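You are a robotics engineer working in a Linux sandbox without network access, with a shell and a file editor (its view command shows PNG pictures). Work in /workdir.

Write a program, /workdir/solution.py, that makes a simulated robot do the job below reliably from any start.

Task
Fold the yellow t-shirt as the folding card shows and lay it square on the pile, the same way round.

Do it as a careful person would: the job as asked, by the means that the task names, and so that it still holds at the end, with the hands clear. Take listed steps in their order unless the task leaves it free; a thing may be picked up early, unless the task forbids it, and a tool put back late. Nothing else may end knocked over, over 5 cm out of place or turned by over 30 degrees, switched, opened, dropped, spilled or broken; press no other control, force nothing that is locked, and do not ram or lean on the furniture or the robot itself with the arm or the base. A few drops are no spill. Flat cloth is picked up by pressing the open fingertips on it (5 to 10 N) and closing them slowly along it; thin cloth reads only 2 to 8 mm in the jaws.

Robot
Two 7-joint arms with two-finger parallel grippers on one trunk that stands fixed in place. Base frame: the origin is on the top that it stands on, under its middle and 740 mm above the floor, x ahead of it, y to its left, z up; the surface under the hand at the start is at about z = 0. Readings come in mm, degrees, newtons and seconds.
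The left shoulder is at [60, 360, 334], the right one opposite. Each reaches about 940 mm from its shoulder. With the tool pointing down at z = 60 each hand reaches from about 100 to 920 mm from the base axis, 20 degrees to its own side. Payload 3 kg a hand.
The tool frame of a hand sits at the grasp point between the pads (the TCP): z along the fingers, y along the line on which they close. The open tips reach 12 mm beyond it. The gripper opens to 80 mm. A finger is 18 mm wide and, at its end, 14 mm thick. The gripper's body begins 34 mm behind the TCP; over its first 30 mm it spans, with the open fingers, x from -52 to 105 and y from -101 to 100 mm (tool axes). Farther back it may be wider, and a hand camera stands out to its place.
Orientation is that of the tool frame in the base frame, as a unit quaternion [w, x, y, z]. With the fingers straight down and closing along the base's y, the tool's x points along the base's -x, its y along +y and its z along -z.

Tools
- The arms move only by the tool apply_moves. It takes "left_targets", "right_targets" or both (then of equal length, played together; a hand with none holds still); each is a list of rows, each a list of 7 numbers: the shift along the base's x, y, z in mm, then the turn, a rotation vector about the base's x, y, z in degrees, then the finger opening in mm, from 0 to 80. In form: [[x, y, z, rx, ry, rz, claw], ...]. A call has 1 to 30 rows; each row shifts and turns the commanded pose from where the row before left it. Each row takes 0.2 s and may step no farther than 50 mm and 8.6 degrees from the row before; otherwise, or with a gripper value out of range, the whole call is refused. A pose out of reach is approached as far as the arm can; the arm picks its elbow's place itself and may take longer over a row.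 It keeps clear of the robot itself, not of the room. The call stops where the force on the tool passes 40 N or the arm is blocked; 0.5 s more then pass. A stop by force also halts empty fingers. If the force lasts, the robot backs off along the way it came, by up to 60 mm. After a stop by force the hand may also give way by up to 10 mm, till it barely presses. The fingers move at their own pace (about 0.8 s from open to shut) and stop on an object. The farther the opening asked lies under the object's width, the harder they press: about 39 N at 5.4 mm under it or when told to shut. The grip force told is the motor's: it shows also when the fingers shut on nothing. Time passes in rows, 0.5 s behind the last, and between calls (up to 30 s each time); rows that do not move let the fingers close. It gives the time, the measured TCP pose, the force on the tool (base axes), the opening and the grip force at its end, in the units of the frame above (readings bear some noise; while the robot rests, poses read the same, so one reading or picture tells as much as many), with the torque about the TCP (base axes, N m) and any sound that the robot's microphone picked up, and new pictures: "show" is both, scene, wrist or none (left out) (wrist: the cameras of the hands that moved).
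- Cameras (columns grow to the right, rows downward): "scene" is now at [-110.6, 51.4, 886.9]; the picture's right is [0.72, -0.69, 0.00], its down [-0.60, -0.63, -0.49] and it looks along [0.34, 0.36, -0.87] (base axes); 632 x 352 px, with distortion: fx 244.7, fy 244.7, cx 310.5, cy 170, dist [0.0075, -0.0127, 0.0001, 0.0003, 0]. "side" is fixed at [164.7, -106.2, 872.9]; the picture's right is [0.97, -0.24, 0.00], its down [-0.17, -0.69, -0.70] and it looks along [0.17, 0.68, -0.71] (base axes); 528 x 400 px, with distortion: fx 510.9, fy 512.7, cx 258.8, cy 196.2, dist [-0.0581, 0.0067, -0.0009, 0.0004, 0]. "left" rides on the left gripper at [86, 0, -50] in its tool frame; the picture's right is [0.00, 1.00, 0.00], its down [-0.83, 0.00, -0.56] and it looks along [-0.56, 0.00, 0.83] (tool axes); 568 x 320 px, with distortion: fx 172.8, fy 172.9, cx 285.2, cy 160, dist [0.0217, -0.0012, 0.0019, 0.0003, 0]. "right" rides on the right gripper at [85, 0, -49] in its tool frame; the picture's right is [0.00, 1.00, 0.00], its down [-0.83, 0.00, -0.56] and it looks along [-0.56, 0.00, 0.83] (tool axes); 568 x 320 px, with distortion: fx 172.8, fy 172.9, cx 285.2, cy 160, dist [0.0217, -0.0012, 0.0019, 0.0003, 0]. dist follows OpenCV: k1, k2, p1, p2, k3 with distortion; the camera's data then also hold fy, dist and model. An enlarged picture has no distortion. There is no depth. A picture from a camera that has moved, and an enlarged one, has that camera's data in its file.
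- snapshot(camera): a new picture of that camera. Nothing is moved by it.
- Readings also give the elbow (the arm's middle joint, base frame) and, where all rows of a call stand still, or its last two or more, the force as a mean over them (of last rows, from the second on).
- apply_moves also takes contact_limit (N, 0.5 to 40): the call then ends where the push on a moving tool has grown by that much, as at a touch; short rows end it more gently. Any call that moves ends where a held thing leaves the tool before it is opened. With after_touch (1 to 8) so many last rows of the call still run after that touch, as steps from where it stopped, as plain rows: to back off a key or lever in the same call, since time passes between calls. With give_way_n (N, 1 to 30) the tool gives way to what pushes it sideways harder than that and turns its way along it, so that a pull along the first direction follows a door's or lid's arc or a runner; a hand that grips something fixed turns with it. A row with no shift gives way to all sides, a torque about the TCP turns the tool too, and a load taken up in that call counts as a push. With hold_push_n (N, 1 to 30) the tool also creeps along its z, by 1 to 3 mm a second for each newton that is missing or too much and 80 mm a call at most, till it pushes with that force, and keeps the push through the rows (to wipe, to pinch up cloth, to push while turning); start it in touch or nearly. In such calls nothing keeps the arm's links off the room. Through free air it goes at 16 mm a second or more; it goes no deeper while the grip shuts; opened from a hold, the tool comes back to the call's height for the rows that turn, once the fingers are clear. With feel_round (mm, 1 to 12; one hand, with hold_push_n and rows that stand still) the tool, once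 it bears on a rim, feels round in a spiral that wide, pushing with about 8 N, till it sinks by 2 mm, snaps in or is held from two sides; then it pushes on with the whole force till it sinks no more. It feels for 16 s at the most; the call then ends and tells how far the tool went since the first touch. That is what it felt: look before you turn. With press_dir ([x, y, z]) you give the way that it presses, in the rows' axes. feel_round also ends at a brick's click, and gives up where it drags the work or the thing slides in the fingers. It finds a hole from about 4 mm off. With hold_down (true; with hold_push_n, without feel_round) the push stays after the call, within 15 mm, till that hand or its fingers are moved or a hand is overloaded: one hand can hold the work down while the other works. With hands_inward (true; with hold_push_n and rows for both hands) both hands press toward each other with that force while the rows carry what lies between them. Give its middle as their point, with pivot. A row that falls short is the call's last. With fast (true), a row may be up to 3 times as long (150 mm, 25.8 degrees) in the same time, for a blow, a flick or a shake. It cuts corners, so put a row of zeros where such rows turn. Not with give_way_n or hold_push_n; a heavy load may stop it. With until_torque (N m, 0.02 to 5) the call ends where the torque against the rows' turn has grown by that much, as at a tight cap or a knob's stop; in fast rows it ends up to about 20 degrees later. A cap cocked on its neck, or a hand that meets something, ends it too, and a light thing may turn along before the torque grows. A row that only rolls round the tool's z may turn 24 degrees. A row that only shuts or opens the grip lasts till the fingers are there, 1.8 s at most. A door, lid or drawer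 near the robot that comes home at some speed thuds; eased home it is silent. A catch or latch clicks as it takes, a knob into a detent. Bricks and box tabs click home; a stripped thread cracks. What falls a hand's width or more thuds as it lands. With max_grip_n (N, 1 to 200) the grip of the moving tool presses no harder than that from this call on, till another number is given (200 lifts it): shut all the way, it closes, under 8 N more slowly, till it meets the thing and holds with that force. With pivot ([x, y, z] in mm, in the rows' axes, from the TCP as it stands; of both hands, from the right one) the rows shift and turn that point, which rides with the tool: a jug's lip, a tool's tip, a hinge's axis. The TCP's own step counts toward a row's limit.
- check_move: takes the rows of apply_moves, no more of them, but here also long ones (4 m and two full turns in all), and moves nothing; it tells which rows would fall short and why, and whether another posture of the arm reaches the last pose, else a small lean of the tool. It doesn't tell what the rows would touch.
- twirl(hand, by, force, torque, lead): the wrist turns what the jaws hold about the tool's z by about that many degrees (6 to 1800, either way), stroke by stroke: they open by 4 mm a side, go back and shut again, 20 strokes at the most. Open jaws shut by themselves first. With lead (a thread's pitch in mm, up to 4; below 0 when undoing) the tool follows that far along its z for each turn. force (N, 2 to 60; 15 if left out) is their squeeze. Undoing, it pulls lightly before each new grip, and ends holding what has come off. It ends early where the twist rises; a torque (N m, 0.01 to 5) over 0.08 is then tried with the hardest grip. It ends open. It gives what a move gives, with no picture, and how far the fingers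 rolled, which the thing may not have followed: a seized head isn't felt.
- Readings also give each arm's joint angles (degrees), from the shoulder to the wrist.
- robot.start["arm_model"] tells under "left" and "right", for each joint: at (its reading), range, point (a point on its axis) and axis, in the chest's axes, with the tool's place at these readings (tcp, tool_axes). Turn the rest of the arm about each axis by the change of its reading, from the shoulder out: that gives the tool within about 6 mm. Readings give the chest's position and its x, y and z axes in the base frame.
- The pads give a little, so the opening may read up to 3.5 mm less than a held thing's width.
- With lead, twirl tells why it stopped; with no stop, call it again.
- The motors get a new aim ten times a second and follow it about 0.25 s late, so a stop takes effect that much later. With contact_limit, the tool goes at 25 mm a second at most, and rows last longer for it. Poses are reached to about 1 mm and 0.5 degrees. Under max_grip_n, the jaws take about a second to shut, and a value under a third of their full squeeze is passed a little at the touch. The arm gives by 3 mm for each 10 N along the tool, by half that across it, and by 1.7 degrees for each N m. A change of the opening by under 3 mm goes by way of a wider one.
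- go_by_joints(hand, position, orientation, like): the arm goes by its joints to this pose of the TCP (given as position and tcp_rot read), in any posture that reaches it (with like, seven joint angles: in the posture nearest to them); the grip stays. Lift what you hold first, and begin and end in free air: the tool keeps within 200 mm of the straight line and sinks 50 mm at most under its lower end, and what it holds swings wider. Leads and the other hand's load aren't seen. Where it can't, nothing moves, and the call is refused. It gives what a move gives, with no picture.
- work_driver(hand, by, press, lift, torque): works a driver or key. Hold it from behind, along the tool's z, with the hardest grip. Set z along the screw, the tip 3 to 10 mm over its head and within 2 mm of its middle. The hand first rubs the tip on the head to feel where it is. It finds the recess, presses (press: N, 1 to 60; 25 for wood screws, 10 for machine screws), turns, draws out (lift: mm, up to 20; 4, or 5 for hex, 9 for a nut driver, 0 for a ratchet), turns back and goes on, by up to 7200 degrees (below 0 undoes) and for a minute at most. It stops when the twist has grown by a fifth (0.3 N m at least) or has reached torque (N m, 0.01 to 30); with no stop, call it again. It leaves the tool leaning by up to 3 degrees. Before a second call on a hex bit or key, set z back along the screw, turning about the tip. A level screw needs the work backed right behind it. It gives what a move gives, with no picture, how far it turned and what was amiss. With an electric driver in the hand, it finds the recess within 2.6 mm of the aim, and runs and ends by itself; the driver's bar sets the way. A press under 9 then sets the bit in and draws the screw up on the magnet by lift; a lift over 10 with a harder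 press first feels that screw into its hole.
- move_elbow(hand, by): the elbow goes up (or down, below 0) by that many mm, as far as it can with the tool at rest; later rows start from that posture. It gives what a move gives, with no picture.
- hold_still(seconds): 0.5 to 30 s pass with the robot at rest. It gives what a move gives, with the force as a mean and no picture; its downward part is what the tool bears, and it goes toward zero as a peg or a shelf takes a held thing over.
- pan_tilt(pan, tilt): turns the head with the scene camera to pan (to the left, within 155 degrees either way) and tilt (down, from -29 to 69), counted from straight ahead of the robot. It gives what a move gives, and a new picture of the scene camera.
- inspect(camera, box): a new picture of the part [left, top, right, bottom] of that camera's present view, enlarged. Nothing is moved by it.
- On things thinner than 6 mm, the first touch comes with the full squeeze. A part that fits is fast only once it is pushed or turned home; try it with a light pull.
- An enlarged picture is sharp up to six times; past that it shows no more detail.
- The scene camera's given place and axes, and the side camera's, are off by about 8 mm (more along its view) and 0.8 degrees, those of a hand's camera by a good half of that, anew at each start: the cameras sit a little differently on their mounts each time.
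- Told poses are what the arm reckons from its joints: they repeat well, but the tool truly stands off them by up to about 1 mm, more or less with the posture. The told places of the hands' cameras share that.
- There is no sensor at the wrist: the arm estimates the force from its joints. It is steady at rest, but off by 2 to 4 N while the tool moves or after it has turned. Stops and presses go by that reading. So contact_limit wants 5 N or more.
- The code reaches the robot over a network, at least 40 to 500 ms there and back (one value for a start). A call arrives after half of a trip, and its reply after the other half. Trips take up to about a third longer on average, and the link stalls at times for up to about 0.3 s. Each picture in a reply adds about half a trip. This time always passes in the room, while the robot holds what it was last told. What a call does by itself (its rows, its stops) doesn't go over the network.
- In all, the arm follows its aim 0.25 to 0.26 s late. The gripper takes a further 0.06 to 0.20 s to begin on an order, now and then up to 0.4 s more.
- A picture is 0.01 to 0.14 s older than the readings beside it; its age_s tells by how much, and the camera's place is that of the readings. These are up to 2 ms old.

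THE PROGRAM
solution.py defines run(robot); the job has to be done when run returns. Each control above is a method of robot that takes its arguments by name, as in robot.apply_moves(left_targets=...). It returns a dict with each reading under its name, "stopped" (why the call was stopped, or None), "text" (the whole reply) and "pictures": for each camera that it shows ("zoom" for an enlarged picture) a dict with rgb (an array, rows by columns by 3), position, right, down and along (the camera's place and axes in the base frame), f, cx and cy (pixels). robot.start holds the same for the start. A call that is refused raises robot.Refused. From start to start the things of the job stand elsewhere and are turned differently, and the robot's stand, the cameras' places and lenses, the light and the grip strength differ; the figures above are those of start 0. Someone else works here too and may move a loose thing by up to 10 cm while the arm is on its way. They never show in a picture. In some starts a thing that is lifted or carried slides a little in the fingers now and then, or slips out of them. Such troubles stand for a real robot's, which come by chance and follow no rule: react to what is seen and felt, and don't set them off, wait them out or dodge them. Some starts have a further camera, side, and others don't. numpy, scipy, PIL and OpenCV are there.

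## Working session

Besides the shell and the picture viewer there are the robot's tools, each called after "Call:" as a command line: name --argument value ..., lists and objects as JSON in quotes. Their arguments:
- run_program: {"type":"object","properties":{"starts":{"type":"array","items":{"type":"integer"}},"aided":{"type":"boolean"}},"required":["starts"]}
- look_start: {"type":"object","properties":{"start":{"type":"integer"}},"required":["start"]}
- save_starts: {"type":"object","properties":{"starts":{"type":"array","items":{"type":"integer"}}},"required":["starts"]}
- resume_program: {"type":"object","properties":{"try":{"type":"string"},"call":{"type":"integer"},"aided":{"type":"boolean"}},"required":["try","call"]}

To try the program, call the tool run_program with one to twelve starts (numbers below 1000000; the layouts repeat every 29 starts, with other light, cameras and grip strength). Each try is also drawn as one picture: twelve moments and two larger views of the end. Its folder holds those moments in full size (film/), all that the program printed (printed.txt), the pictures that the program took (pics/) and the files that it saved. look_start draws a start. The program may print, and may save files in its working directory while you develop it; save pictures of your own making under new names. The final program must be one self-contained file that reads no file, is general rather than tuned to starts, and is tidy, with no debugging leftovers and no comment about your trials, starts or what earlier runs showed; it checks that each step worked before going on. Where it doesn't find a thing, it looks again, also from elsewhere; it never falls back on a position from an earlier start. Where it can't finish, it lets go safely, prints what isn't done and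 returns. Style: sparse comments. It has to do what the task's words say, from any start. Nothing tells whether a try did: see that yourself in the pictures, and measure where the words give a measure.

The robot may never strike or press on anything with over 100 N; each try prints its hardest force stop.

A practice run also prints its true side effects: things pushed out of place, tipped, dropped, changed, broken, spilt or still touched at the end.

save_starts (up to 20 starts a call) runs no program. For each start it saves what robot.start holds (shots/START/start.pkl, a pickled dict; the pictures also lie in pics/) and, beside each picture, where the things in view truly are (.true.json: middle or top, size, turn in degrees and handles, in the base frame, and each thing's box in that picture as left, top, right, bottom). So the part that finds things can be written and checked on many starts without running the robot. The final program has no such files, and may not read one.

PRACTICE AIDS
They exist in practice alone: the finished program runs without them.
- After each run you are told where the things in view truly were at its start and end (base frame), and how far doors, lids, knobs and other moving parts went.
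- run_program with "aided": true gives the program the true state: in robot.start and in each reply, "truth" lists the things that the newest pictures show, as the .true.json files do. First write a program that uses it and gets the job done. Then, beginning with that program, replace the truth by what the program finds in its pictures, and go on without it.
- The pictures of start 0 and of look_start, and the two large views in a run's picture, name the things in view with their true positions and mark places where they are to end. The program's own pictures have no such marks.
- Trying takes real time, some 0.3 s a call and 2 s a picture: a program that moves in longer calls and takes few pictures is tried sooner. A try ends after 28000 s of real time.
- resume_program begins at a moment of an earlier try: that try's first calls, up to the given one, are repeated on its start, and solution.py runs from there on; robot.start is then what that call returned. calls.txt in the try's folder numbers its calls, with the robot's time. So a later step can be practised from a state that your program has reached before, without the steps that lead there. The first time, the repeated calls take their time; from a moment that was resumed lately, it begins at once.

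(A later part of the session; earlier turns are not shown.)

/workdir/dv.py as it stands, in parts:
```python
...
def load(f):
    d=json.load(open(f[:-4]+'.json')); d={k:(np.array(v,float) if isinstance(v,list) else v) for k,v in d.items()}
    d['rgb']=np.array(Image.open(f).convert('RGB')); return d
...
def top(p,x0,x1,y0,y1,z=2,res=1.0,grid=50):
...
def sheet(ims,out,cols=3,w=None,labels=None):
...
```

Call:
run_program --starts '[2,5,8,10,11,12,13,15,16,22,23,24]'

```text
start 2: the program ran to its end; ended at 23 s after 8 calls; force stops 0; side effects: none; picture: runs/008_start2/film.png
truly, at the start (base frame, mm): yellow t-shirt middle [436.0, 1.0, 2.0], its own corners (two of the hem, then the upper outer ends) [[193.0, 150.0, 2.0], [217.0, -182.0, 2.0], [568.0, -243.0, 3.0], [533.0, 260.0, 3.0]], the middle of its top edge [639.0, 15.0, 2.0], 100% lying open; folding card middle [676.0, 372.0, 107.0], turned -86.0 degrees; folded red t-shirt middle [343.0, 393.0, 31.0], turned -120.0 degrees; folded blue t-shirt middle [352.0, 395.0, 10.0], turned -123.0 degrees; leaflet middle [689.0, -500.0, 133.0], turned -90.0 degrees; small wire guard middle [350.0, -410.0, 77.0], turned -90.0 degrees; black thumb nut middle [436.0, -496.0, 70.0], turned -90.0 degrees; spinner nut middle [350.0, -410.0, 61.0], turned -90.0 degrees; cracked propeller middle [350.0, -410.0, 40.0], turned -70.0 degrees; exhaust fan middle [350.0, -410.0, 37.0], turned -90.0 degrees; black thumb nut middle [264.0, -324.0, 70.0], turned -90.0 degrees
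truly, at the end (base frame, mm): yellow t-shirt middle [430.0, -13.0, 10.0], its own corners (two of the hem, then the upper outer ends) [[565.0, 69.0, 1.0], [586.0, -116.0, 2.0], [405.0, -151.0, 2.0], [391.0, 134.0, 4.0]], the middle of its top edge [261.0, -18.0, 7.0], 67% lying open; small wire guard middle [350.0, -410.0, 77.0], turned -90.0 degrees; spinner nut middle [350.0, -410.0, 61.0], turned -90.0 degrees; black thumb nut middle [264.0, -324.0, 70.0], turned -90.0 degrees; cracked propeller middle [350.0, -410.0, 40.0], turned -70.0 degrees; exhaust fan middle [350.0, -410.0, 37.0], turned -90.0 degrees; black thumb nut middle [436.0, -496.0, 70.0], turned -90.0 degrees; leaflet middle [689.0, -500.0, 133.0], turned -90.0 degrees
press: t=4.4 wall=11 p=[614.2, 114.0, 14.5] F=[-2.4, 0.6, 9.2] gap=22.3 g=0.4 stop=None
press: t=4.4 wall=11 p=[627.6, -87.8, 14.3] F=[-2.0, 1.5, 7.9] gap=22.3 g=0.1 stop=None
shut: t=7.0 wall=29 p=[614.5, 113.6, 14.6] F=[0.4, -1.7, 8.1] gap=1.9 g=41.1 stop=None
shut: t=7.0 wall=29 p=[628.4, -87.6, 14.5] F=[-0.2, 1.9, 5.9] gap=1.9 g=40.6 stop=None
hang: t=11.3 wall=53 p=[669.4, 82.9, 436.0] F=[4.4, 3.9, -0.2] gap=1.6 g=41.1 stop=None
hang: t=11.3 wall=53 p=[667.9, -121.5, 437.7] F=[-4.9, -4.1, -0.7] gap=1.9 g=41.3 stop=None
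laid: t=17.5 wall=85 p=[280.9, 79.8, 19.7] F=[6.2, 14.9, 2.7] gap=1.6 g=41.0 stop=None
laid: t=17.5 wall=85 p=[279.7, -120.7, 21.1] F=[-4.4, -13.9, 2.1] gap=1.9 g=41.0 stop=None

start 5: the program ran to its end; ended at 24 s after 8 calls; force stops 0; side effects: none; picture: runs/008_start5/film.png
truly, at the start (base frame, mm): yellow t-shirt middle [436.0, 0.0, 2.0], its own corners (two of the hem, then the upper outer ends) [[193.0, 150.0, 2.0], [217.0, -182.0, 2.0], [568.0, -243.0, 3.0], [533.0, 260.0, 3.0]], the middle of its top edge [639.0, 15.0, 2.0], 100% lying open; folding card middle [672.0, 443.0, 107.0], turned -90.0 degrees; small wire guard middle [350.0, -410.0, 77.0], turned -90.0 degrees; black thumb nut middle [264.0, -324.0, 70.0], turned -90.0 degrees; cracked propeller middle [350.0, -410.0, 40.0], turned -70.0 degrees; exhaust fan middle [350.0, -410.0, 37.0], turned -90.0 degrees; black thumb nut middle [436.0, -496.0, 70.0], turned -90.0 degrees; leaflet middle [689.0, -500.0, 133.0], turned -90.0 degrees
truly, at the end (base frame, mm): yellow t-shirt middle [479.0, -152.0, 18.0], its own corners (two of the hem, then the upper outer ends) [[489.0, -89.0, 3.0], [616.0, -231.0, 24.0], [360.0, -221.0, 1.0], [622.0, -138.0, 31.0]], the middle of its top edge [382.0, -182.0, 22.0], 32% lying open; small wire guard middle [350.0, -410.0, 77.0], turned -90.0 degrees; spinner nut middle [350.0, -410.0, 61.0], turned -90.0 degrees; black thumb nut middle [264.0, -324.0, 70.0], turned -90.0 degrees; cracked propeller middle [350.0, -410.0, 40.0], turned -70.0 degrees; black thumb nut middle [436.0, -496.0, 70.0], turned -90.0 degrees; exhaust fan middle [350.0, -410.0, 37.0], turned -90.0 degrees; leaflet middle [689.0, -500.0,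 133.0], turned -90.0 degrees
press: t=3.9 wall=12 p=[599.0, 143.5, 14.6] F=[-0.8, 0.2, 5.2] gap=21.8 g=0.1 stop=None
press: t=3.9 wall=12 p=[618.5, -118.4, 15.3] F=[0.8, -0.6, 3.6] gap=21.4 g=0.1 stop=None
shut: t=10.1 wall=60 p=[599.4, 143.2, 14.6] F=[0.2, 0.6, 7.6] gap=0.0 g=16.3 stop=None
shut: t=10.1 wall=60 p=[618.5, -118.1, 14.5] F=[-1.0, -1.4, 6.7] gap=1.7 g=32.1 stop=None
hang: t=14.2 wall=81 p=[669.2, 109.8, 437.3] F=[-1.1, 0.9, 1.5] gap=0.0 g=16.9 stop=None
hang: t=14.2 wall=81 p=[669.7, -149.3, 437.0] F=[1.1, -1.3, 0.0] gap=1.7 g=32.3 stop=None
laid: t=19.9 wall=107 p=[279.7, 109.0, 21.1] F=[-0.5, 1.2, 0.9] gap=0.0 g=16.2 stop=None
laid: t=19.9 wall=107 p=[279.4, -148.1, 22.0] F=[-0.4, -0.3, 2.5] gap=1.7 g=32.1 stop=None

start 8: the program ran to its end; ended at 24 s after 8 calls; force stops 0; side effects: none; picture: runs/008_start8/film.png
truly, at the start (base frame, mm): yellow t-shirt middle [436.0, 0.0, 2.0], its own corners (two of the hem, then the upper outer ends) [[193.0, 150.0, 2.0], [217.0, -182.0, 2.0], [568.0, -243.0, 3.0], [533.0, 260.0, 3.0]], the middle of its top edge [639.0, 15.0, 2.0], 100% lying open; small wire guard middle [350.0, -410.0, 77.0], turned -90.0 degrees; spinner nut middle [350.0, -410.0, 61.0], turned -90.0 degrees; black thumb nut middle [264.0, -324.0, 70.0], turned -90.0 degrees; cracked propeller middle [350.0, -410.0, 40.0], turned -70.0 degrees; exhaust fan middle [350.0, -410.0, 37.0], turned -90.0 degrees; black thumb nut middle [436.0, -496.0, 70.0], turned -90.0 degrees; folded red t-shirt middle [422.0, 392.0, 31.0], turned -78.0 degrees; folded blue t-shirt middle [432.0, 404.0, 10.0], turned -81.0 degrees; folding card middle [684.0, 407.0, 107.0], turned -92.0 degrees; leaflet middle [689.0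, -500.0, 133.0], turned -90.0 degrees
truly, at the end (base frame, mm): yellow t-shirt middle [438.0, 1.0, 2.0], its own corners (two of the hem, then the upper outer ends) [[195.0, 150.0, 2.0], [219.0, -182.0, 2.0], [575.0, -237.0, 2.0], [539.0, 256.0, 3.0]], the middle of its top edge [638.0, 15.0, 2.0], 100% lying open; spinner nut middle [350.0, -410.0, 61.0], turned -90.0 degrees; cracked propeller middle [350.0, -410.0, 40.0], turned -70.0 degrees; small wire guard middle [350.0, -410.0, 77.0], turned -90.0 degrees; exhaust fan middle [350.0, -410.0, 37.0], turned -90.0 degrees; folded red t-shirt middle [422.0, 392.0, 31.0], turned -78.0 degrees; folded blue t-shirt middle [432.0, 404.0, 10.0], turned -81.0 degrees; black thumb nut middle [436.0, -496.0, 70.0], turned -90.0 degrees
press: t=4.5 wall=15 p=[578.8, 176.6, 14.4] F=[0.7, 2.8, 5.6] gap=22.2 g=0.0 stop=None
press: t=4.5 wall=15 p=[602.5, -153.1, 14.5] F=[-2.8, -1.7, 8.6] gap=22.3 g=0.2 stop=None
shut: t=7.2 wall=36 p=[578.8, 176.3, 14.3] F=[2.7, 1.5, 6.6] gap=0.0 g=34.8 stop=None
shut: t=7.2 wall=36 p=[602.2, -153.1, 14.6] F=[-1.1, -1.4, 7.5] gap=0.0 g=31.3 stop=None
hang: t=12.2 wall=49 p=[669.3, 143.1, 436.4] F=[1.4, -0.1, 0.7] gap=0.0 g=34.3 stop=None
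hang: t=12.2 wall=49 p=[669.2, -182.7, 435.9] F=[-0.6, 0.3, 0.4] gap=0.0 g=31.1 stop=None
laid: t=18.8 wall=55 p=[279.0, 142.2, 21.5] F=[1.3, -0.8, 0.7] gap=0.0 g=35.3 stop=None
laid: t=18.8 wall=55 p=[279.8, -182.6, 21.4] F=[0.5, 0.1, 1.6] gap=0.0 g=30.5 stop=None

start 10: the program ran to its end; ended at 28 s after 8 calls; force stops 0; side effects: none; picture: runs/008_start10/film.png
truly, at the start (base frame, mm): yellow t-shirt middle [436.0, 0.0, 2.0], its own corners (two of the hem, then the upper outer ends) [[193.0, 150.0, 2.0], [217.0, -182.0, 2.0], [568.0, -243.0, 3.0], [533.0, 260.0, 3.0]], the middle of its top edge [639.0, 15.0, 2.0], 100% lying open; folding card middle [664.0, 400.0, 107.0], turned -98.0 degrees; small wire guard middle [350.0, -410.0, 77.0], turned -90.0 degrees; black thumb nut middle [264.0, -324.0, 70.0], turned -90.0 degrees; spinner nut middle [350.0, -410.0, 61.0], turned -90.0 degrees; cracked propeller middle [350.0, -410.0, 40.0], turned -70.0 degrees; exhaust fan middle [350.0, -410.0, 37.0], turned -90.0 degrees; black thumb nut middle [436.0, -496.0, 70.0], turned -90.0 degrees; folded red t-shirt middle [335.0, 371.0, 31.0], turned -100.0 degrees; folded blue t-shirt middle [345.0, 368.0, 10.0], turned -102.0 degrees; leaflet middle [689.0, -500.0, 133.0], turned -90.0 degrees
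truly, at the end (base frame, mm): yellow t-shirt middle [440.0, 1.0, 2.0], its own corners (two of the hem, then the upper outer ends) [[197.0, 151.0, 2.0], [221.0, -182.0, 2.0], [576.0, -237.0, 2.0], [542.0, 255.0, 2.0]], the middle of its top edge [638.0, 13.0, 2.0], 100% lying open; small wire guard middle [350.0, -410.0, 77.0], turned -90.0 degrees; spinner nut middle [350.0, -410.0, 61.0], turned -90.0 degrees; black thumb nut middle [264.0, -324.0, 70.0], turned -90.0 degrees; cracked propeller middle [350.0, -410.0, 40.0], turned -70.0 degrees; black thumb nut middle [436.0, -496.0, 70.0], turned -90.0 degrees; exhaust fan middle [350.0, -410.0, 37.0], turned -90.0 degrees; leaflet middle [689.0, -500.0, 133.0], turned -90.0 degrees
press: t=4.5 wall=17 p=[599.2, 144.3, 14.4] F=[-2.3, -0.2, 6.2] gap=16.4 g=0.0 stop=None
press: t=4.5 wall=17 p=[618.9, -118.0, 14.3] F=[-2.6, 0.7, 5.7] gap=16.4 g=0.0 stop=None
shut: t=7.6 wall=43 p=[600.1, 143.5, 14.4] F=[-3.1, 0.9, 10.3] gap=0.0 g=31.9 stop=None
shut: t=7.6 wall=43 p=[618.9, -117.8, 14.3] F=[-0.6, 1.3, 8.5] gap=0.0 g=29.6 stop=None
hang: t=13.1 wall=57 p=[668.8, 109.8, 435.9] F=[-1.4, 0.6, 1.1] gap=0.0 g=31.8 stop=None
hang: t=13.1 wall=57 p=[668.9, -148.1, 436.7] F=[-0.7, 0.6, -0.9] gap=0.0 g=30.5 stop=None
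laid: t=20.5 wall=64 p=[279.5, 108.5, 22.1] F=[-1.6, 0.2, 0.3] gap=0.0 g=31.2 stop=None
laid: t=20.5 wall=64 p=[279.5, -149.6, 20.5] F=[-0.8, 1.4, 0.8] gap=0.0 g=29.8 stop=None

start 11: the program ran to its end; ended at 27 s after 8 calls; force stops 0; side effects: none; picture: runs/008_start11/film.png
truly, at the start (base frame, mm): yellow t-shirt middle [436.0, 1.0, 2.0], its own corners (two of the hem, then the upper outer ends) [[193.0, 150.0, 2.0], [217.0, -182.0, 2.0], [568.0, -243.0, 3.0], [533.0, 260.0, 3.0]], the middle of its top edge [639.0, 15.0, 2.0], 100% lying open; folding card middle [665.0, 418.0, 107.0], turned -89.0 degrees; small wire guard middle [350.0, -410.0, 77.0], turned -90.0 degrees; black thumb nut middle [436.0, -496.0, 70.0], turned -90.0 degrees; cracked propeller middle [350.0, -410.0, 40.0], turned -70.0 degrees; exhaust fan middle [350.0, -410.0, 37.0], turned -90.0 degrees; black thumb nut middle [264.0, -324.0, 70.0], turned -90.0 degrees; leaflet middle [689.0, -500.0, 133.0], turned -90.0 degrees; folded red t-shirt middle [347.0, 392.0, 31.0], turned -94.0 degrees; folded blue t-shirt middle [357.0, 391.0, 10.0], turned -97.0 degrees
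truly, at the end (base frame, mm): yellow t-shirt middle [448.0, 2.0, 2.0], its own corners (two of the hem, then the upper outer ends) [[206.0, 149.0, 2.0], [230.0, -179.0, 2.0], [581.0, -240.0, 1.0], [544.0, 259.0, 1.0]], the middle of its top edge [648.0, 17.0, 2.0], 100% lying open; small wire guard middle [350.0, -410.0, 77.0], turned -90.0 degrees; spinner nut middle [350.0, -410.0, 61.0], turned -90.0 degrees; black thumb nut middle [264.0, -324.0, 70.0], turned -90.0 degrees; cracked propeller middle [350.0, -410.0, 40.0], turned -70.0 degrees; black thumb nut middle [436.0, -496.0, 70.0], turned -90.0 degrees; exhaust fan middle [350.0, -410.0, 37.0], turned -90.0 degrees; leaflet middle [689.0, -500.0, 133.0], turned -90.0 degrees
press: t=5.5 wall=14 p=[606.3, 111.0, 13.9] F=[-2.5, -3.6, 9.5] gap=21.7 g=0.4 stop=None
press: t=5.5 wall=14 p=[620.3, -84.9, 14.5] F=[-2.7, -0.5, 6.5] gap=21.7 g=0.6 stop=None
shut: t=7.7 wall=30 p=[606.4, 110.7, 14.1] F=[1.1, -7.7, 3.6] gap=0.0 g=18.8 stop=None
shut: t=7.7 wall=30 p=[620.2, -84.4, 14.8] F=[-1.9, 1.1, 5.9] gap=0.0 g=22.8 stop=None
hang: t=12.6 wall=43 p=[669.2, 76.6, 434.5] F=[-0.9, -6.3, -6.1] gap=0.0 g=18.2 stop=None
hang: t=12.6 wall=43 p=[669.2, -116.2, 437.1] F=[-1.5, -0.8, 1.7] gap=0.0 g=22.2 stop=None
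laid: t=19.3 wall=49 p=[279.1, 75.8, 22.0] F=[2.2, -6.1, -5.2] gap=0.0 g=18.0 stop=None
laid: t=19.3 wall=49 p=[280.5, -116.0, 21.8] F=[-2.5, 0.1, 0.9] gap=0.0 g=22.1 stop=None

start 12: the program ran to its end; ended at 22 s after 8 calls; force stops 0; side effects: none; picture: runs/008_start12/film.png
truly, at the start (base frame, mm): yellow t-shirt middle [436.0, 0.0, 2.0], its own corners (two of the hem, then the upper outer ends) [[193.0, 150.0, 2.0], [217.0, -182.0, 2.0], [568.0, -243.0, 3.0], [533.0, 260.0, 3.0]], the middle of its top edge [639.0, 15.0, 2.0], 100% lying open; folding card middle [642.0, 457.0, 107.0], turned -88.0 degrees; leaflet middle [689.0, -500.0, 133.0], turned -90.0 degrees; small wire guard middle [350.0, -410.0, 77.0], turned -90.0 degrees; folded red t-shirt middle [342.0, 416.0, 31.0], turned -102.0 degrees; black thumb nut middle [436.0, -496.0, 70.0], turned -90.0 degrees; spinner nut middle [350.0, -410.0, 61.0], turned -90.0 degrees; folded blue t-shirt middle [351.0, 415.0, 10.0], turned -105.0 degrees; cracked propeller middle [350.0, -410.0, 40.0], turned -70.0 degrees; exhaust fan middle [350.0, -410.0, 37.0], turned -90.0 degrees; black thumb nut middle [264.0, -324.0, 70.0], turned -90.0 degrees
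truly, at the end (base frame, mm): yellow t-shirt middle [447.0, 2.0, 2.0], its own corners (two of the hem, then the upper outer ends) [[204.0, 150.0, 2.0], [228.0, -181.0, 2.0], [581.0, -241.0, 2.0], [545.0, 260.0, 2.0]], the middle of its top edge [647.0, 16.0, 2.0], 100% lying open; small wire guard middle [350.0, -410.0, 77.0], turned -90.0 degrees; spinner nut middle [350.0, -410.0, 61.0], turned -90.0 degrees; black thumb nut middle [264.0, -324.0, 70.0], turned -90.0 degrees; cracked propeller middle [350.0, -410.0, 40.0], turned -70.0 degrees; black thumb nut middle [436.0, -496.0, 70.0], turned -90.0 degrees; exhaust fan middle [350.0, -410.0, 37.0], turned -90.0 degrees; leaflet middle [689.0, -500.0, 133.0], turned -90.0 degrees
press: t=4.9 wall=13 p=[592.5, 140.3, 14.5] F=[-2.0, 1.8, 7.9] gap=22.0 g=0.2 stop=None
press: t=4.9 wall=13 p=[610.2, -116.1, 14.5] F=[3.2, -1.8, 6.3] gap=22.2 g=0.1 stop=None
shut: t=6.5 wall=27 p=[592.3, 139.5, 14.5] F=[-2.3, 1.1, 7.9] gap=0.0 g=34.2 stop=None
shut: t=6.5 wall=27 p=[610.2, -115.6, 14.5] F=[3.6, -1.9, 6.1] gap=0.0 g=33.7 stop=None
hang: t=10.7 wall=34 p=[669.2, 107.0, 435.5] F=[-1.2, 0.3, 0.7] gap=0.0 g=34.2 stop=None
hang: t=10.7 wall=34 p=[669.2, -145.7, 437.2] F=[6.4, -2.6, 2.9] gap=0.0 g=34.2 stop=None
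laid: t=16.3 wall=40 p=[279.9, 105.1, 22.1] F=[-0.4, 1.7, -0.2] gap=0.0 g=33.8 stop=None
laid: t=16.3 wall=40 p=[279.2, -146.0, 21.4] F=[6.3, -1.6, 2.7] gap=0.0 g=34.3 stop=None

start 13: the program ran to its end; ended at 27 s after 8 calls; force stops 0; side effects: none; picture: runs/008_start13/film.png
truly, at the start (base frame, mm): yellow t-shirt middle [436.0, 0.0, 2.0], its own corners (two of the hem, then the upper outer ends) [[193.0, 150.0, 2.0], [217.0, -182.0, 2.0], [568.0, -243.0, 3.0], [533.0, 260.0, 3.0]], the middle of its top edge [639.0, 15.0, 2.0], 100% lying open; folding card middle [668.0, 418.0, 107.0], turned -96.0 degrees; leaflet middle [689.0, -500.0, 133.0], turned -90.0 degrees; small wire guard middle [350.0, -410.0, 77.0], turned -90.0 degrees; black thumb nut middle [436.0, -496.0, 70.0], turned -90.0 degrees; cracked propeller middle [350.0, -410.0, 40.0], turned -70.0 degrees; exhaust fan middle [350.0, -410.0, 37.0], turned -90.0 degrees; folded red t-shirt middle [351.0, 371.0, 31.0], turned -88.0 degrees; black thumb nut middle [264.0, -324.0, 70.0], turned -90.0 degrees; folded blue t-shirt middle [361.0, 376.0, 10.0], turned -91.0 degrees
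truly, at the end (base frame, mm): yellow t-shirt middle [446.0, 0.0, 2.0], its own corners (two of the hem, then the upper outer ends) [[204.0, 149.0, 2.0], [229.0, -182.0, 2.0], [578.0, -243.0, 2.0], [543.0, 259.0, 2.0]], the middle of its top edge [645.0, 13.0, 2.0], 100% lying open; cracked propeller middle [350.0, -410.0, 40.0], turned -70.0 degrees; small wire guard middle [350.0, -410.0, 77.0], turned -90.0 degrees; exhaust fan middle [350.0, -410.0, 37.0], turned -90.0 degrees; folded red t-shirt middle [351.0, 371.0, 31.0], turned -88.0 degrees; folded blue t-shirt middle [361.0, 376.0, 10.0], turned -91.0 degrees
press: t=5.9 wall=18 p=[571.8, 171.9, 14.6] F=[-3.8, -2.5, 7.9] gap=22.5 g=0.4 stop=None
press: t=5.9 wall=18 p=[596.1, -149.5, 14.4] F=[2.7, -1.5, 7.5] gap=21.4 g=0.0 stop=None
shut: t=12.6 wall=68 p=[571.3, 171.6, 14.7] F=[-3.0, -3.1, 6.6] gap=0.0 g=26.4 stop=None
shut: t=12.6 wall=68 p=[595.3, -148.7, 14.2] F=[-0.9, -0.1, 7.4] gap=0.0 g=21.2 stop=None
hang: t=17.1 wall=77 p=[669.5, 138.8, 437.0] F=[-1.9, -0.3, -0.5] gap=0.0 g=26.9 stop=None
hang: t=17.1 wall=77 p=[669.2, -180.1, 434.2] F=[0.5, -0.6, -3.0] gap=0.0 g=21.3 stop=None
laid: t=23.2 wall=83 p=[279.6, 139.3, 21.2] F=[-1.3, -2.3, 2.5] gap=0.0 g=26.8 stop=None
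laid: t=23.2 wall=83 p=[279.1, -178.1, 22.1] F=[0.7, -1.1, -2.7] gap=0.0 g=20.4 stop=None

start 15: the program ran to its end; ended at 36 s after 8 calls; force stops 0; side effects: none; picture: runs/008_start15/film.png
truly, at the start (base frame, mm): yellow t-shirt middle [436.0, 1.0, 2.0], its own corners (two of the hem, then the upper outer ends) [[193.0, 150.0, 2.0], [217.0, -182.0, 2.0], [568.0, -243.0, 3.0], [533.0, 260.0, 3.0]], the middle of its top edge [639.0, 15.0, 2.0], 100% lying open; folding card middle [682.0, 401.0, 107.0], turned -92.0 degrees; leaflet middle [689.0, -500.0, 133.0], turned -90.0 degrees; folded red t-shirt middle [386.0, 389.0, 31.0], turned -69.0 degrees; folded blue t-shirt middle [394.0, 398.0, 10.0], turned -72.0 degrees; black thumb nut middle [436.0, -496.0, 70.0], turned -90.0 degrees; small wire guard middle [350.0, -410.0, 77.0], turned -90.0 degrees; cracked propeller middle [350.0, -410.0, 40.0], turned -70.0 degrees; exhaust fan middle [350.0, -410.0, 37.0], turned -90.0 degrees
truly, at the end (base frame, mm): yellow t-shirt middle [430.0, -20.0, 6.0], its own corners (two of the hem, then the upper outer ends) [[616.0, 141.0, 2.0], [639.0, -176.0, 2.0], [354.0, -244.0, 15.0], [360.0, 167.0, 1.0]], the middle of its top edge [246.0, -20.0, 2.0], 90% lying open; small wire guard middle [350.0, -410.0, 77.0], turned -90.0 degrees; spinner nut middle [350.0, -410.0, 61.0], turned -90.0 degrees; black thumb nut middle [264.0, -324.0, 70.0], turned -90.0 degrees; cracked propeller middle [350.0, -410.0, 40.0], turned -70.0 degrees; black thumb nut middle [436.0, -496.0, 70.0], turned -90.0 degrees; exhaust fan middle [350.0, -410.0, 37.0], turned -90.0 degrees; leaflet middle [689.0, -500.0, 133.0], turned -90.0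 degrees
press: t=5.0 wall=12 p=[598.9, 142.3, 14.4] F=[-2.2, 5.3, 8.8] gap=30.0 g=0.7 stop=None
press: t=5.0 wall=12 p=[616.0, -117.7, 14.5] F=[0.2, -1.0, 5.7] gap=30.0 g=0.2 stop=None
shut: t=16.3 wall=80 p=[598.7, 141.8, 14.7] F=[-1.1, 3.0, 6.9] gap=2.4 g=11.1 stop=None
shut: t=16.3 wall=80 p=[615.8, -117.4, 14.6] F=[-1.0, 1.1, 6.6] gap=3.2 g=27.3 stop=None
hang: t=20.6 wall=101 p=[669.1, 108.6, 437.4] F=[-0.2, 4.4, -1.2] gap=2.4 g=10.8 stop=None
hang: t=20.6 wall=101 p=[669.3, -148.9, 435.9] F=[-0.4, 2.5, 1.4] gap=3.2 g=27.0 stop=None
laid: t=26.3 wall=128 p=[279.6, 108.1, 21.5] F=[0.3, 3.4, 0.7] gap=2.4 g=11.0 stop=None
laid: t=26.3 wall=128 p=[280.5, -148.0, 22.0] F=[1.2, 1.5, 3.1] gap=3.2 g=27.2 stop=None

start 16: the program ran to its end; ended at 21 s after 8 calls; force stops 0; side effects: none; picture: runs/008_start16/film.png
truly, at the start (base frame, mm): yellow t-shirt middle [436.0, 1.0, 2.0], its own corners (two of the hem, then the upper outer ends) [[193.0, 150.0, 2.0], [217.0, -182.0, 2.0], [568.0, -243.0, 3.0], [533.0, 260.0, 3.0]], the middle of its top edge [639.0, 15.0, 2.0], 100% lying open; small wire guard middle [350.0, -410.0, 77.0], turned -90.0 degrees; spinner nut middle [350.0, -410.0, 61.0], turned -90.0 degrees; cracked propeller middle [350.0, -410.0, 40.0], turned -70.0 degrees; black thumb nut middle [264.0, -324.0, 70.0], turned -90.0 degrees; exhaust fan middle [350.0, -410.0, 37.0], turned -90.0 degrees; black thumb nut middle [436.0, -496.0, 70.0], turned -90.0 degrees; folding card middle [645.0, 439.0, 107.0], turned -87.0 degrees; folded red t-shirt middle [340.0, 373.0, 31.0], turned -72.0 degrees; folded blue t-shirt middle [349.0, 383.0, 10.0], turned -75.0 degrees; leaflet middle [689.0, -500.0, 133.0], turned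 -90.0 degrees
truly, at the end (base frame, mm): yellow t-shirt middle [398.0, -20.0, 3.0], its own corners (two of the hem, then the upper outer ends) [[624.0, 129.0, 3.0], [621.0, -179.0, 2.0], [291.0, -265.0, 13.0], [290.0, 226.0, 13.0]], the middle of its top edge [214.0, -20.0, 2.0], 99% lying open; spinner nut middle [350.0, -410.0, 61.0], turned -90.0 degrees; cracked propeller middle [350.0, -410.0, 40.0], turned -70.0 degrees; folded red t-shirt middle [340.0, 373.0, 31.0], turned -72.0 degrees; exhaust fan middle [350.0, -410.0, 37.0], turned -90.0 degrees; small wire guard middle [350.0, -410.0, 77.0], turned -90.0 degrees; folded blue t-shirt middle [349.0, 383.0, 10.0], turned -75.0 degrees; folding card middle [645.0, 439.0, 107.0], turned -87.0 degrees
press: t=4.7 wall=13 p=[558.3, 203.3, 14.1] F=[-7.2, 2.6, 9.4] gap=30.5 g=0.9 stop=None
press: t=4.7 wall=13 p=[584.9, -184.5, 14.4] F=[-0.9, 1.7, 5.4] gap=29.8 g=0.1 stop=None
shut: t=6.8 wall=29 p=[558.0, 202.3, 14.3] F=[-5.8, 0.2, 6.9] gap=3.7 g=26.3 stop=None
shut: t=6.8 wall=29 p=[585.2, -184.3, 14.4] F=[-1.7, 1.3, 6.8] gap=3.4 g=33.1 stop=None
hang: t=11.2 wall=56 p=[668.2, 172.6, 434.6] F=[-7.7, 2.8, -4.9] gap=3.6 g=25.7 stop=None
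hang: t=11.2 wall=56 p=[669.0, -211.4, 436.9] F=[-1.7, 1.8, -0.3] gap=3.4 g=33.2 stop=None
laid: t=17.0 wall=87 p=[280.1, 171.9, 22.1] F=[-5.7, 2.0, -4.4] gap=3.6 g=25.6 stop=None
laid: t=17.0 wall=87 p=[280.1, -211.6, 21.8] F=[0.3, 0.0, 0.9] gap=3.4 g=33.2 stop=None

start 22: the program ran to its end; ended at 27 s after 8 calls; force stops 0; side effects: none; picture: runs/008_start22/film.png
truly, at the start (base frame, mm): yellow t-shirt middle [436.0, 0.0, 2.0], its own corners (two of the hem, then the upper outer ends) [[193.0, 150.0, 2.0], [217.0, -182.0, 2.0], [568.0, -243.0, 3.0], [533.0, 260.0, 3.0]], the middle of its top edge [639.0, 15.0, 2.0], 100% lying open; folding card middle [652.0, 431.0, 107.0], turned -81.0 degrees; leaflet middle [689.0, -500.0, 133.0], turned -90.0 degrees; small wire guard middle [350.0, -410.0, 77.0], turned -90.0 degrees; black thumb nut middle [436.0, -496.0, 70.0], turned -90.0 degrees; cracked propeller middle [350.0, -410.0, 40.0], turned -70.0 degrees; exhaust fan middle [350.0, -410.0, 37.0], turned -90.0 degrees; black thumb nut middle [264.0, -324.0, 70.0], turned -90.0 degrees; folded red t-shirt middle [341.0, 397.0, 31.0], turned -67.0 degrees; folded blue t-shirt middle [348.0, 404.0, 10.0], turned -69.0 degrees
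truly, at the end (base frame, mm): yellow t-shirt middle [432.0, -18.0, 6.0], its own corners (two of the hem, then the upper outer ends) [[610.0, 133.0, 2.0], [639.0, -177.0, 7.0], [363.0, -189.0, 1.0], [353.0, 165.0, 1.0]], the middle of its top edge [251.0, -20.0, 2.0], 89% lying open; small wire guard middle [350.0, -410.0, 77.0], turned -90.0 degrees; spinner nut middle [350.0, -410.0, 61.0], turned -90.0 degrees; black thumb nut middle [264.0, -324.0, 70.0], turned -90.0 degrees; cracked propeller middle [350.0, -410.0, 40.0], turned -70.0 degrees; black thumb nut middle [436.0, -496.0, 70.0], turned -90.0 degrees; exhaust fan middle [350.0, -410.0, 37.0], turned -90.0 degrees; leaflet middle [689.0, -500.0, 133.0], turned -90.0 degrees
press: t=5.0 wall=11 p=[599.0, 143.9, 14.6] F=[0.4, 1.3, 9.4] gap=40.3 g=0.5 stop=None
press: t=5.0 wall=11 p=[617.7, -118.5, 13.5] F=[-3.6, -2.5, 10.3] gap=40.5 g=0.8 stop=None
shut: t=11.6 wall=55 p=[599.2, 142.6, 14.5] F=[2.2, -0.7, 6.7] gap=2.9 g=5.4 stop=None
shut: t=11.6 wall=55 p=[617.8, -116.9, 13.7] F=[-3.9, -0.9, 7.8] gap=4.0 g=7.4 stop=None
hang: t=15.8 wall=81 p=[669.2, 110.2, 434.3] F=[2.1, -0.3, -0.8] gap=2.7 g=5.8 stop=None
hang: t=15.8 wall=81 p=[668.8, -150.6, 434.3] F=[-2.2, -3.9, -2.8] gap=3.8 g=6.4 stop=None
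laid: t=21.6 wall=108 p=[279.8, 108.1, 22.7] F=[3.3, -0.4, 1.5] gap=2.7 g=5.5 stop=None
laid: t=21.6 wall=108 p=[280.0, -147.8, 21.6] F=[-1.6, -3.1, -1.2] gap=3.8 g=6.3 stop=None

start 23: the program ran to its end; ended at 22 s after 8 calls; force stops 1, the hardest at 40 N; side effects: none; picture: runs/008_start23/film.png
truly, at the start (base frame, mm): yellow t-shirt middle [436.0, 1.0, 2.0], its own corners (two of the hem, then the upper outer ends) [[193.0, 150.0, 2.0], [217.0, -182.0, 2.0], [568.0, -243.0, 3.0], [533.0, 260.0, 3.0]], the middle of its top edge [639.0, 15.0, 2.0], 100% lying open; small wire guard middle [350.0, -410.0, 77.0], turned -90.0 degrees; folding card middle [668.0, 447.0, 107.0], turned -96.0 degrees; black thumb nut middle [264.0, -324.0, 70.0], turned -90.0 degrees; cracked propeller middle [350.0, -410.0, 40.0], turned -70.0 degrees; black thumb nut middle [436.0, -496.0, 70.0], turned -90.0 degrees; exhaust fan middle [350.0, -410.0, 37.0], turned -90.0 degrees; leaflet middle [689.0, -500.0, 133.0], turned -90.0 degrees; folded red t-shirt middle [346.0, 415.0, 31.0], turned -72.0 degrees; folded blue t-shirt middle [355.0, 425.0, 10.0], turned -75.0 degrees
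truly, at the end (base frame, mm): yellow t-shirt middle [438.0, 0.0, 2.0], its own corners (two of the hem, then the upper outer ends) [[196.0, 150.0, 2.0], [218.0, -182.0, 2.0], [574.0, -237.0, 2.0], [539.0, 254.0, 2.0]], the middle of its top edge [636.0, 12.0, 2.0], 100% lying open; black thumb nut middle [264.0, -324.0, 70.0], turned -90.0 degrees; cracked propeller middle [350.0, -410.0, 40.0], turned -70.0 degrees; spinner nut middle [350.0, -410.0, 61.0], turned -90.0 degrees; exhaust fan middle [350.0, -410.0, 37.0], turned -90.0 degrees; small wire guard middle [350.0, -410.0, 77.0], turned -90.0 degrees; folded red t-shirt middle [346.0, 415.0, 31.0], turned -72.0 degrees; folded blue t-shirt middle [355.0, 425.0, 10.0], turned -75.0 degrees; new propeller middle [270.0, -635.0, 13.0], turned -93.0 degrees
press: t=4.3 wall=14 p=[559.7, 205.0, 14.5] F=[-0.5, 1.0, 7.4] gap=22.2 g=0.1 stop=None
press: t=4.3 wall=14 p=[586.6, -184.5, 14.8] F=[-1.4, -1.8, 8.3] gap=22.2 g=0.1 stop=None
shut: t=6.8 wall=34 p=[560.0, 205.3, 14.5] F=[0.8, -0.4, 6.6] gap=0.0 g=34.5 stop=None
shut: t=6.8 wall=34 p=[587.6, -184.6, 14.9] F=[-0.1, -1.0, 7.1] gap=0.0 g=35.0 stop=None
hang: t=11.5 wall=46 p=[667.8, 172.7, 435.9] F=[0.5, -1.0, 0.6] gap=0.0 g=34.7 stop=None
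hang: t=11.5 wall=46 p=[668.1, -212.7, 435.7] F=[-0.5, 0.3, 1.3] gap=0.0 g=35.3 stop=None
laid: t=17.9 wall=52 p=[285.4, 172.0, 27.1] F=[-0.9, -0.6, -0.1] gap=0.0 g=35.0 stop=stopped in row 25 (right hand): the force on the tool passed its limit at 40 N (the readings are from after the stop); the commanded pose is now the measured one
laid: t=17.9 wall=52 p=[285.1, -213.0, 27.0] F=[0.1, 1.3, 1.7] gap=0.0 g=35.1 stop=stopped in row 25 (right hand): the force on the tool passed its limit at 40 N (the readings are from after the stop); the commanded pose is now the measured one

start 24: the program ran to its end; ended at 24 s after 8 calls; force stops 1, the hardest at 40 N; side effects: none; picture: runs/008_start24/film.png
truly, at the start (base frame, mm): yellow t-shirt middle [436.0, 0.0, 2.0], its own corners (two of the hem, then the upper outer ends) [[193.0, 150.0, 2.0], [217.0, -182.0, 2.0], [568.0, -243.0, 3.0], [533.0, 260.0, 3.0]], the middle of its top edge [639.0, 15.0, 2.0], 100% lying open; small wire guard middle [350.0, -410.0, 77.0], turned -90.0 degrees; folding card middle [600.0, 441.0, 107.0], turned -87.0 degrees; black thumb nut middle [436.0, -496.0, 70.0], turned -90.0 degrees; spinner nut middle [350.0, -410.0, 61.0], turned -90.0 degrees; leaflet middle [689.0, -500.0, 133.0], turned -90.0 degrees; cracked propeller middle [350.0, -410.0, 40.0], turned -70.0 degrees; exhaust fan middle [350.0, -410.0, 37.0], turned -90.0 degrees; black thumb nut middle [264.0, -324.0, 70.0], turned -90.0 degrees
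truly, at the end (base frame, mm): yellow t-shirt middle [436.0, 0.0, 2.0], its own corners (two of the hem, then the upper outer ends) [[194.0, 150.0, 2.0], [217.0, -182.0, 2.0], [568.0, -240.0, 3.0], [533.0, 256.0, 2.0]], the middle of its top edge [635.0, 14.0, 2.0], 100% lying open; black thumb nut middle [264.0, -324.0, 70.0], turned -90.0 degrees; spinner nut middle [350.0, -410.0, 61.0], turned -90.0 degrees; cracked propeller middle [350.0, -410.0, 40.0], turned -70.0 degrees; exhaust fan middle [350.0, -410.0, 37.0], turned -90.0 degrees; small wire guard middle [350.0, -410.0, 77.0], turned -90.0 degrees; folded red t-shirt middle [315.0, 386.0, 31.0], turned -121.0 degrees; folded blue t-shirt middle [323.0, 389.0, 10.0], turned -123.0 degrees; folding card middle [603.0, 444.0, 107.0], turned -86.0 degrees
press: t=4.6 wall=17 p=[536.1, 238.8, 14.5] F=[0.4, -0.3, 5.7] gap=22.0 g=0.0 stop=None
press: t=4.6 wall=17 p=[569.2, -221.3, 14.2] F=[-1.6, 0.5, 9.8] gap=22.0 g=0.9 stop=None
shut: t=11.1 wall=59 p=[536.0, 238.9, 14.4] F=[-1.0, -0.1, 6.2] gap=0.0 g=19.1 stop=None
shut: t=11.1 wall=59 p=[569.1, -221.5, 14.3] F=[0.4, 0.2, 5.5] gap=0.0 g=9.9 stop=None
hang: t=15.3 wall=65 p=[669.1, 207.4, 437.4] F=[-0.6, 0.3, 0.8] gap=0.0 g=18.8 stop=None
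hang: t=15.3 wall=65 p=[668.6, -247.6, 436.6] F=[-0.4, -0.2, -1.2] gap=0.0 g=10.4 stop=None
laid: t=21.3 wall=70 p=[293.7, 207.0, 34.8] F=[-0.6, 1.5, 0.6] gap=0.0 g=18.8 stop=stopped in row 25 (right hand): the force on the tool passed its limit at 40 N (the readings are from after the stop); the commanded pose is now the measured one
laid: t=21.3 wall=70 p=[295.0, -245.1, 38.2] F=[-0.1, 0.0, -0.4] gap=0.0 g=9.7 stop=stopped in row 25 (right hand): the force on the tool passed its limit at 40 N (the readings are from after the stop); the commanded pose is now the measured one
```

```bash
cd /workdir; ls runs/008_start16/pics | grep png | tr '\n' ' '; python3 - <<'E'
from dv import *
ims=[];lab=[]
for s in [2,15,16,22]:
    fs=sorted(glob.glob(f'runs/008_start{s}/pics/*_left.png'))
    for f in fs[1:3]:
        ims.append(load(f)['rgb'][120:290,170:400]);ims[-1]=cv2.resize(ims[-1],(380,281));lab.append(f'{s} '+f[-12:-4])
    ims.append(cv2.resize(load(glob.glob(f'runs/008_start{s}/pics/*zoom.png')[0])['rgb'],(380,281)));lab.append('')
    ims.append(top(load(fs[-1]),150,712,-380,380,res=2,grid=100));lab.append(s)
sheet(ims,'pics/s.png',4,labels=lab)
E
```

```text
000_left.png 000_right.png 000_scene.png 000_side.png 002_left.png 002_right.png 003_left.png 003_right.png 006_zoom.png 007_left.png 007_right.png 009_left.png 009_right.png 010_left.png 010_right.png 010_scene.png 
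```

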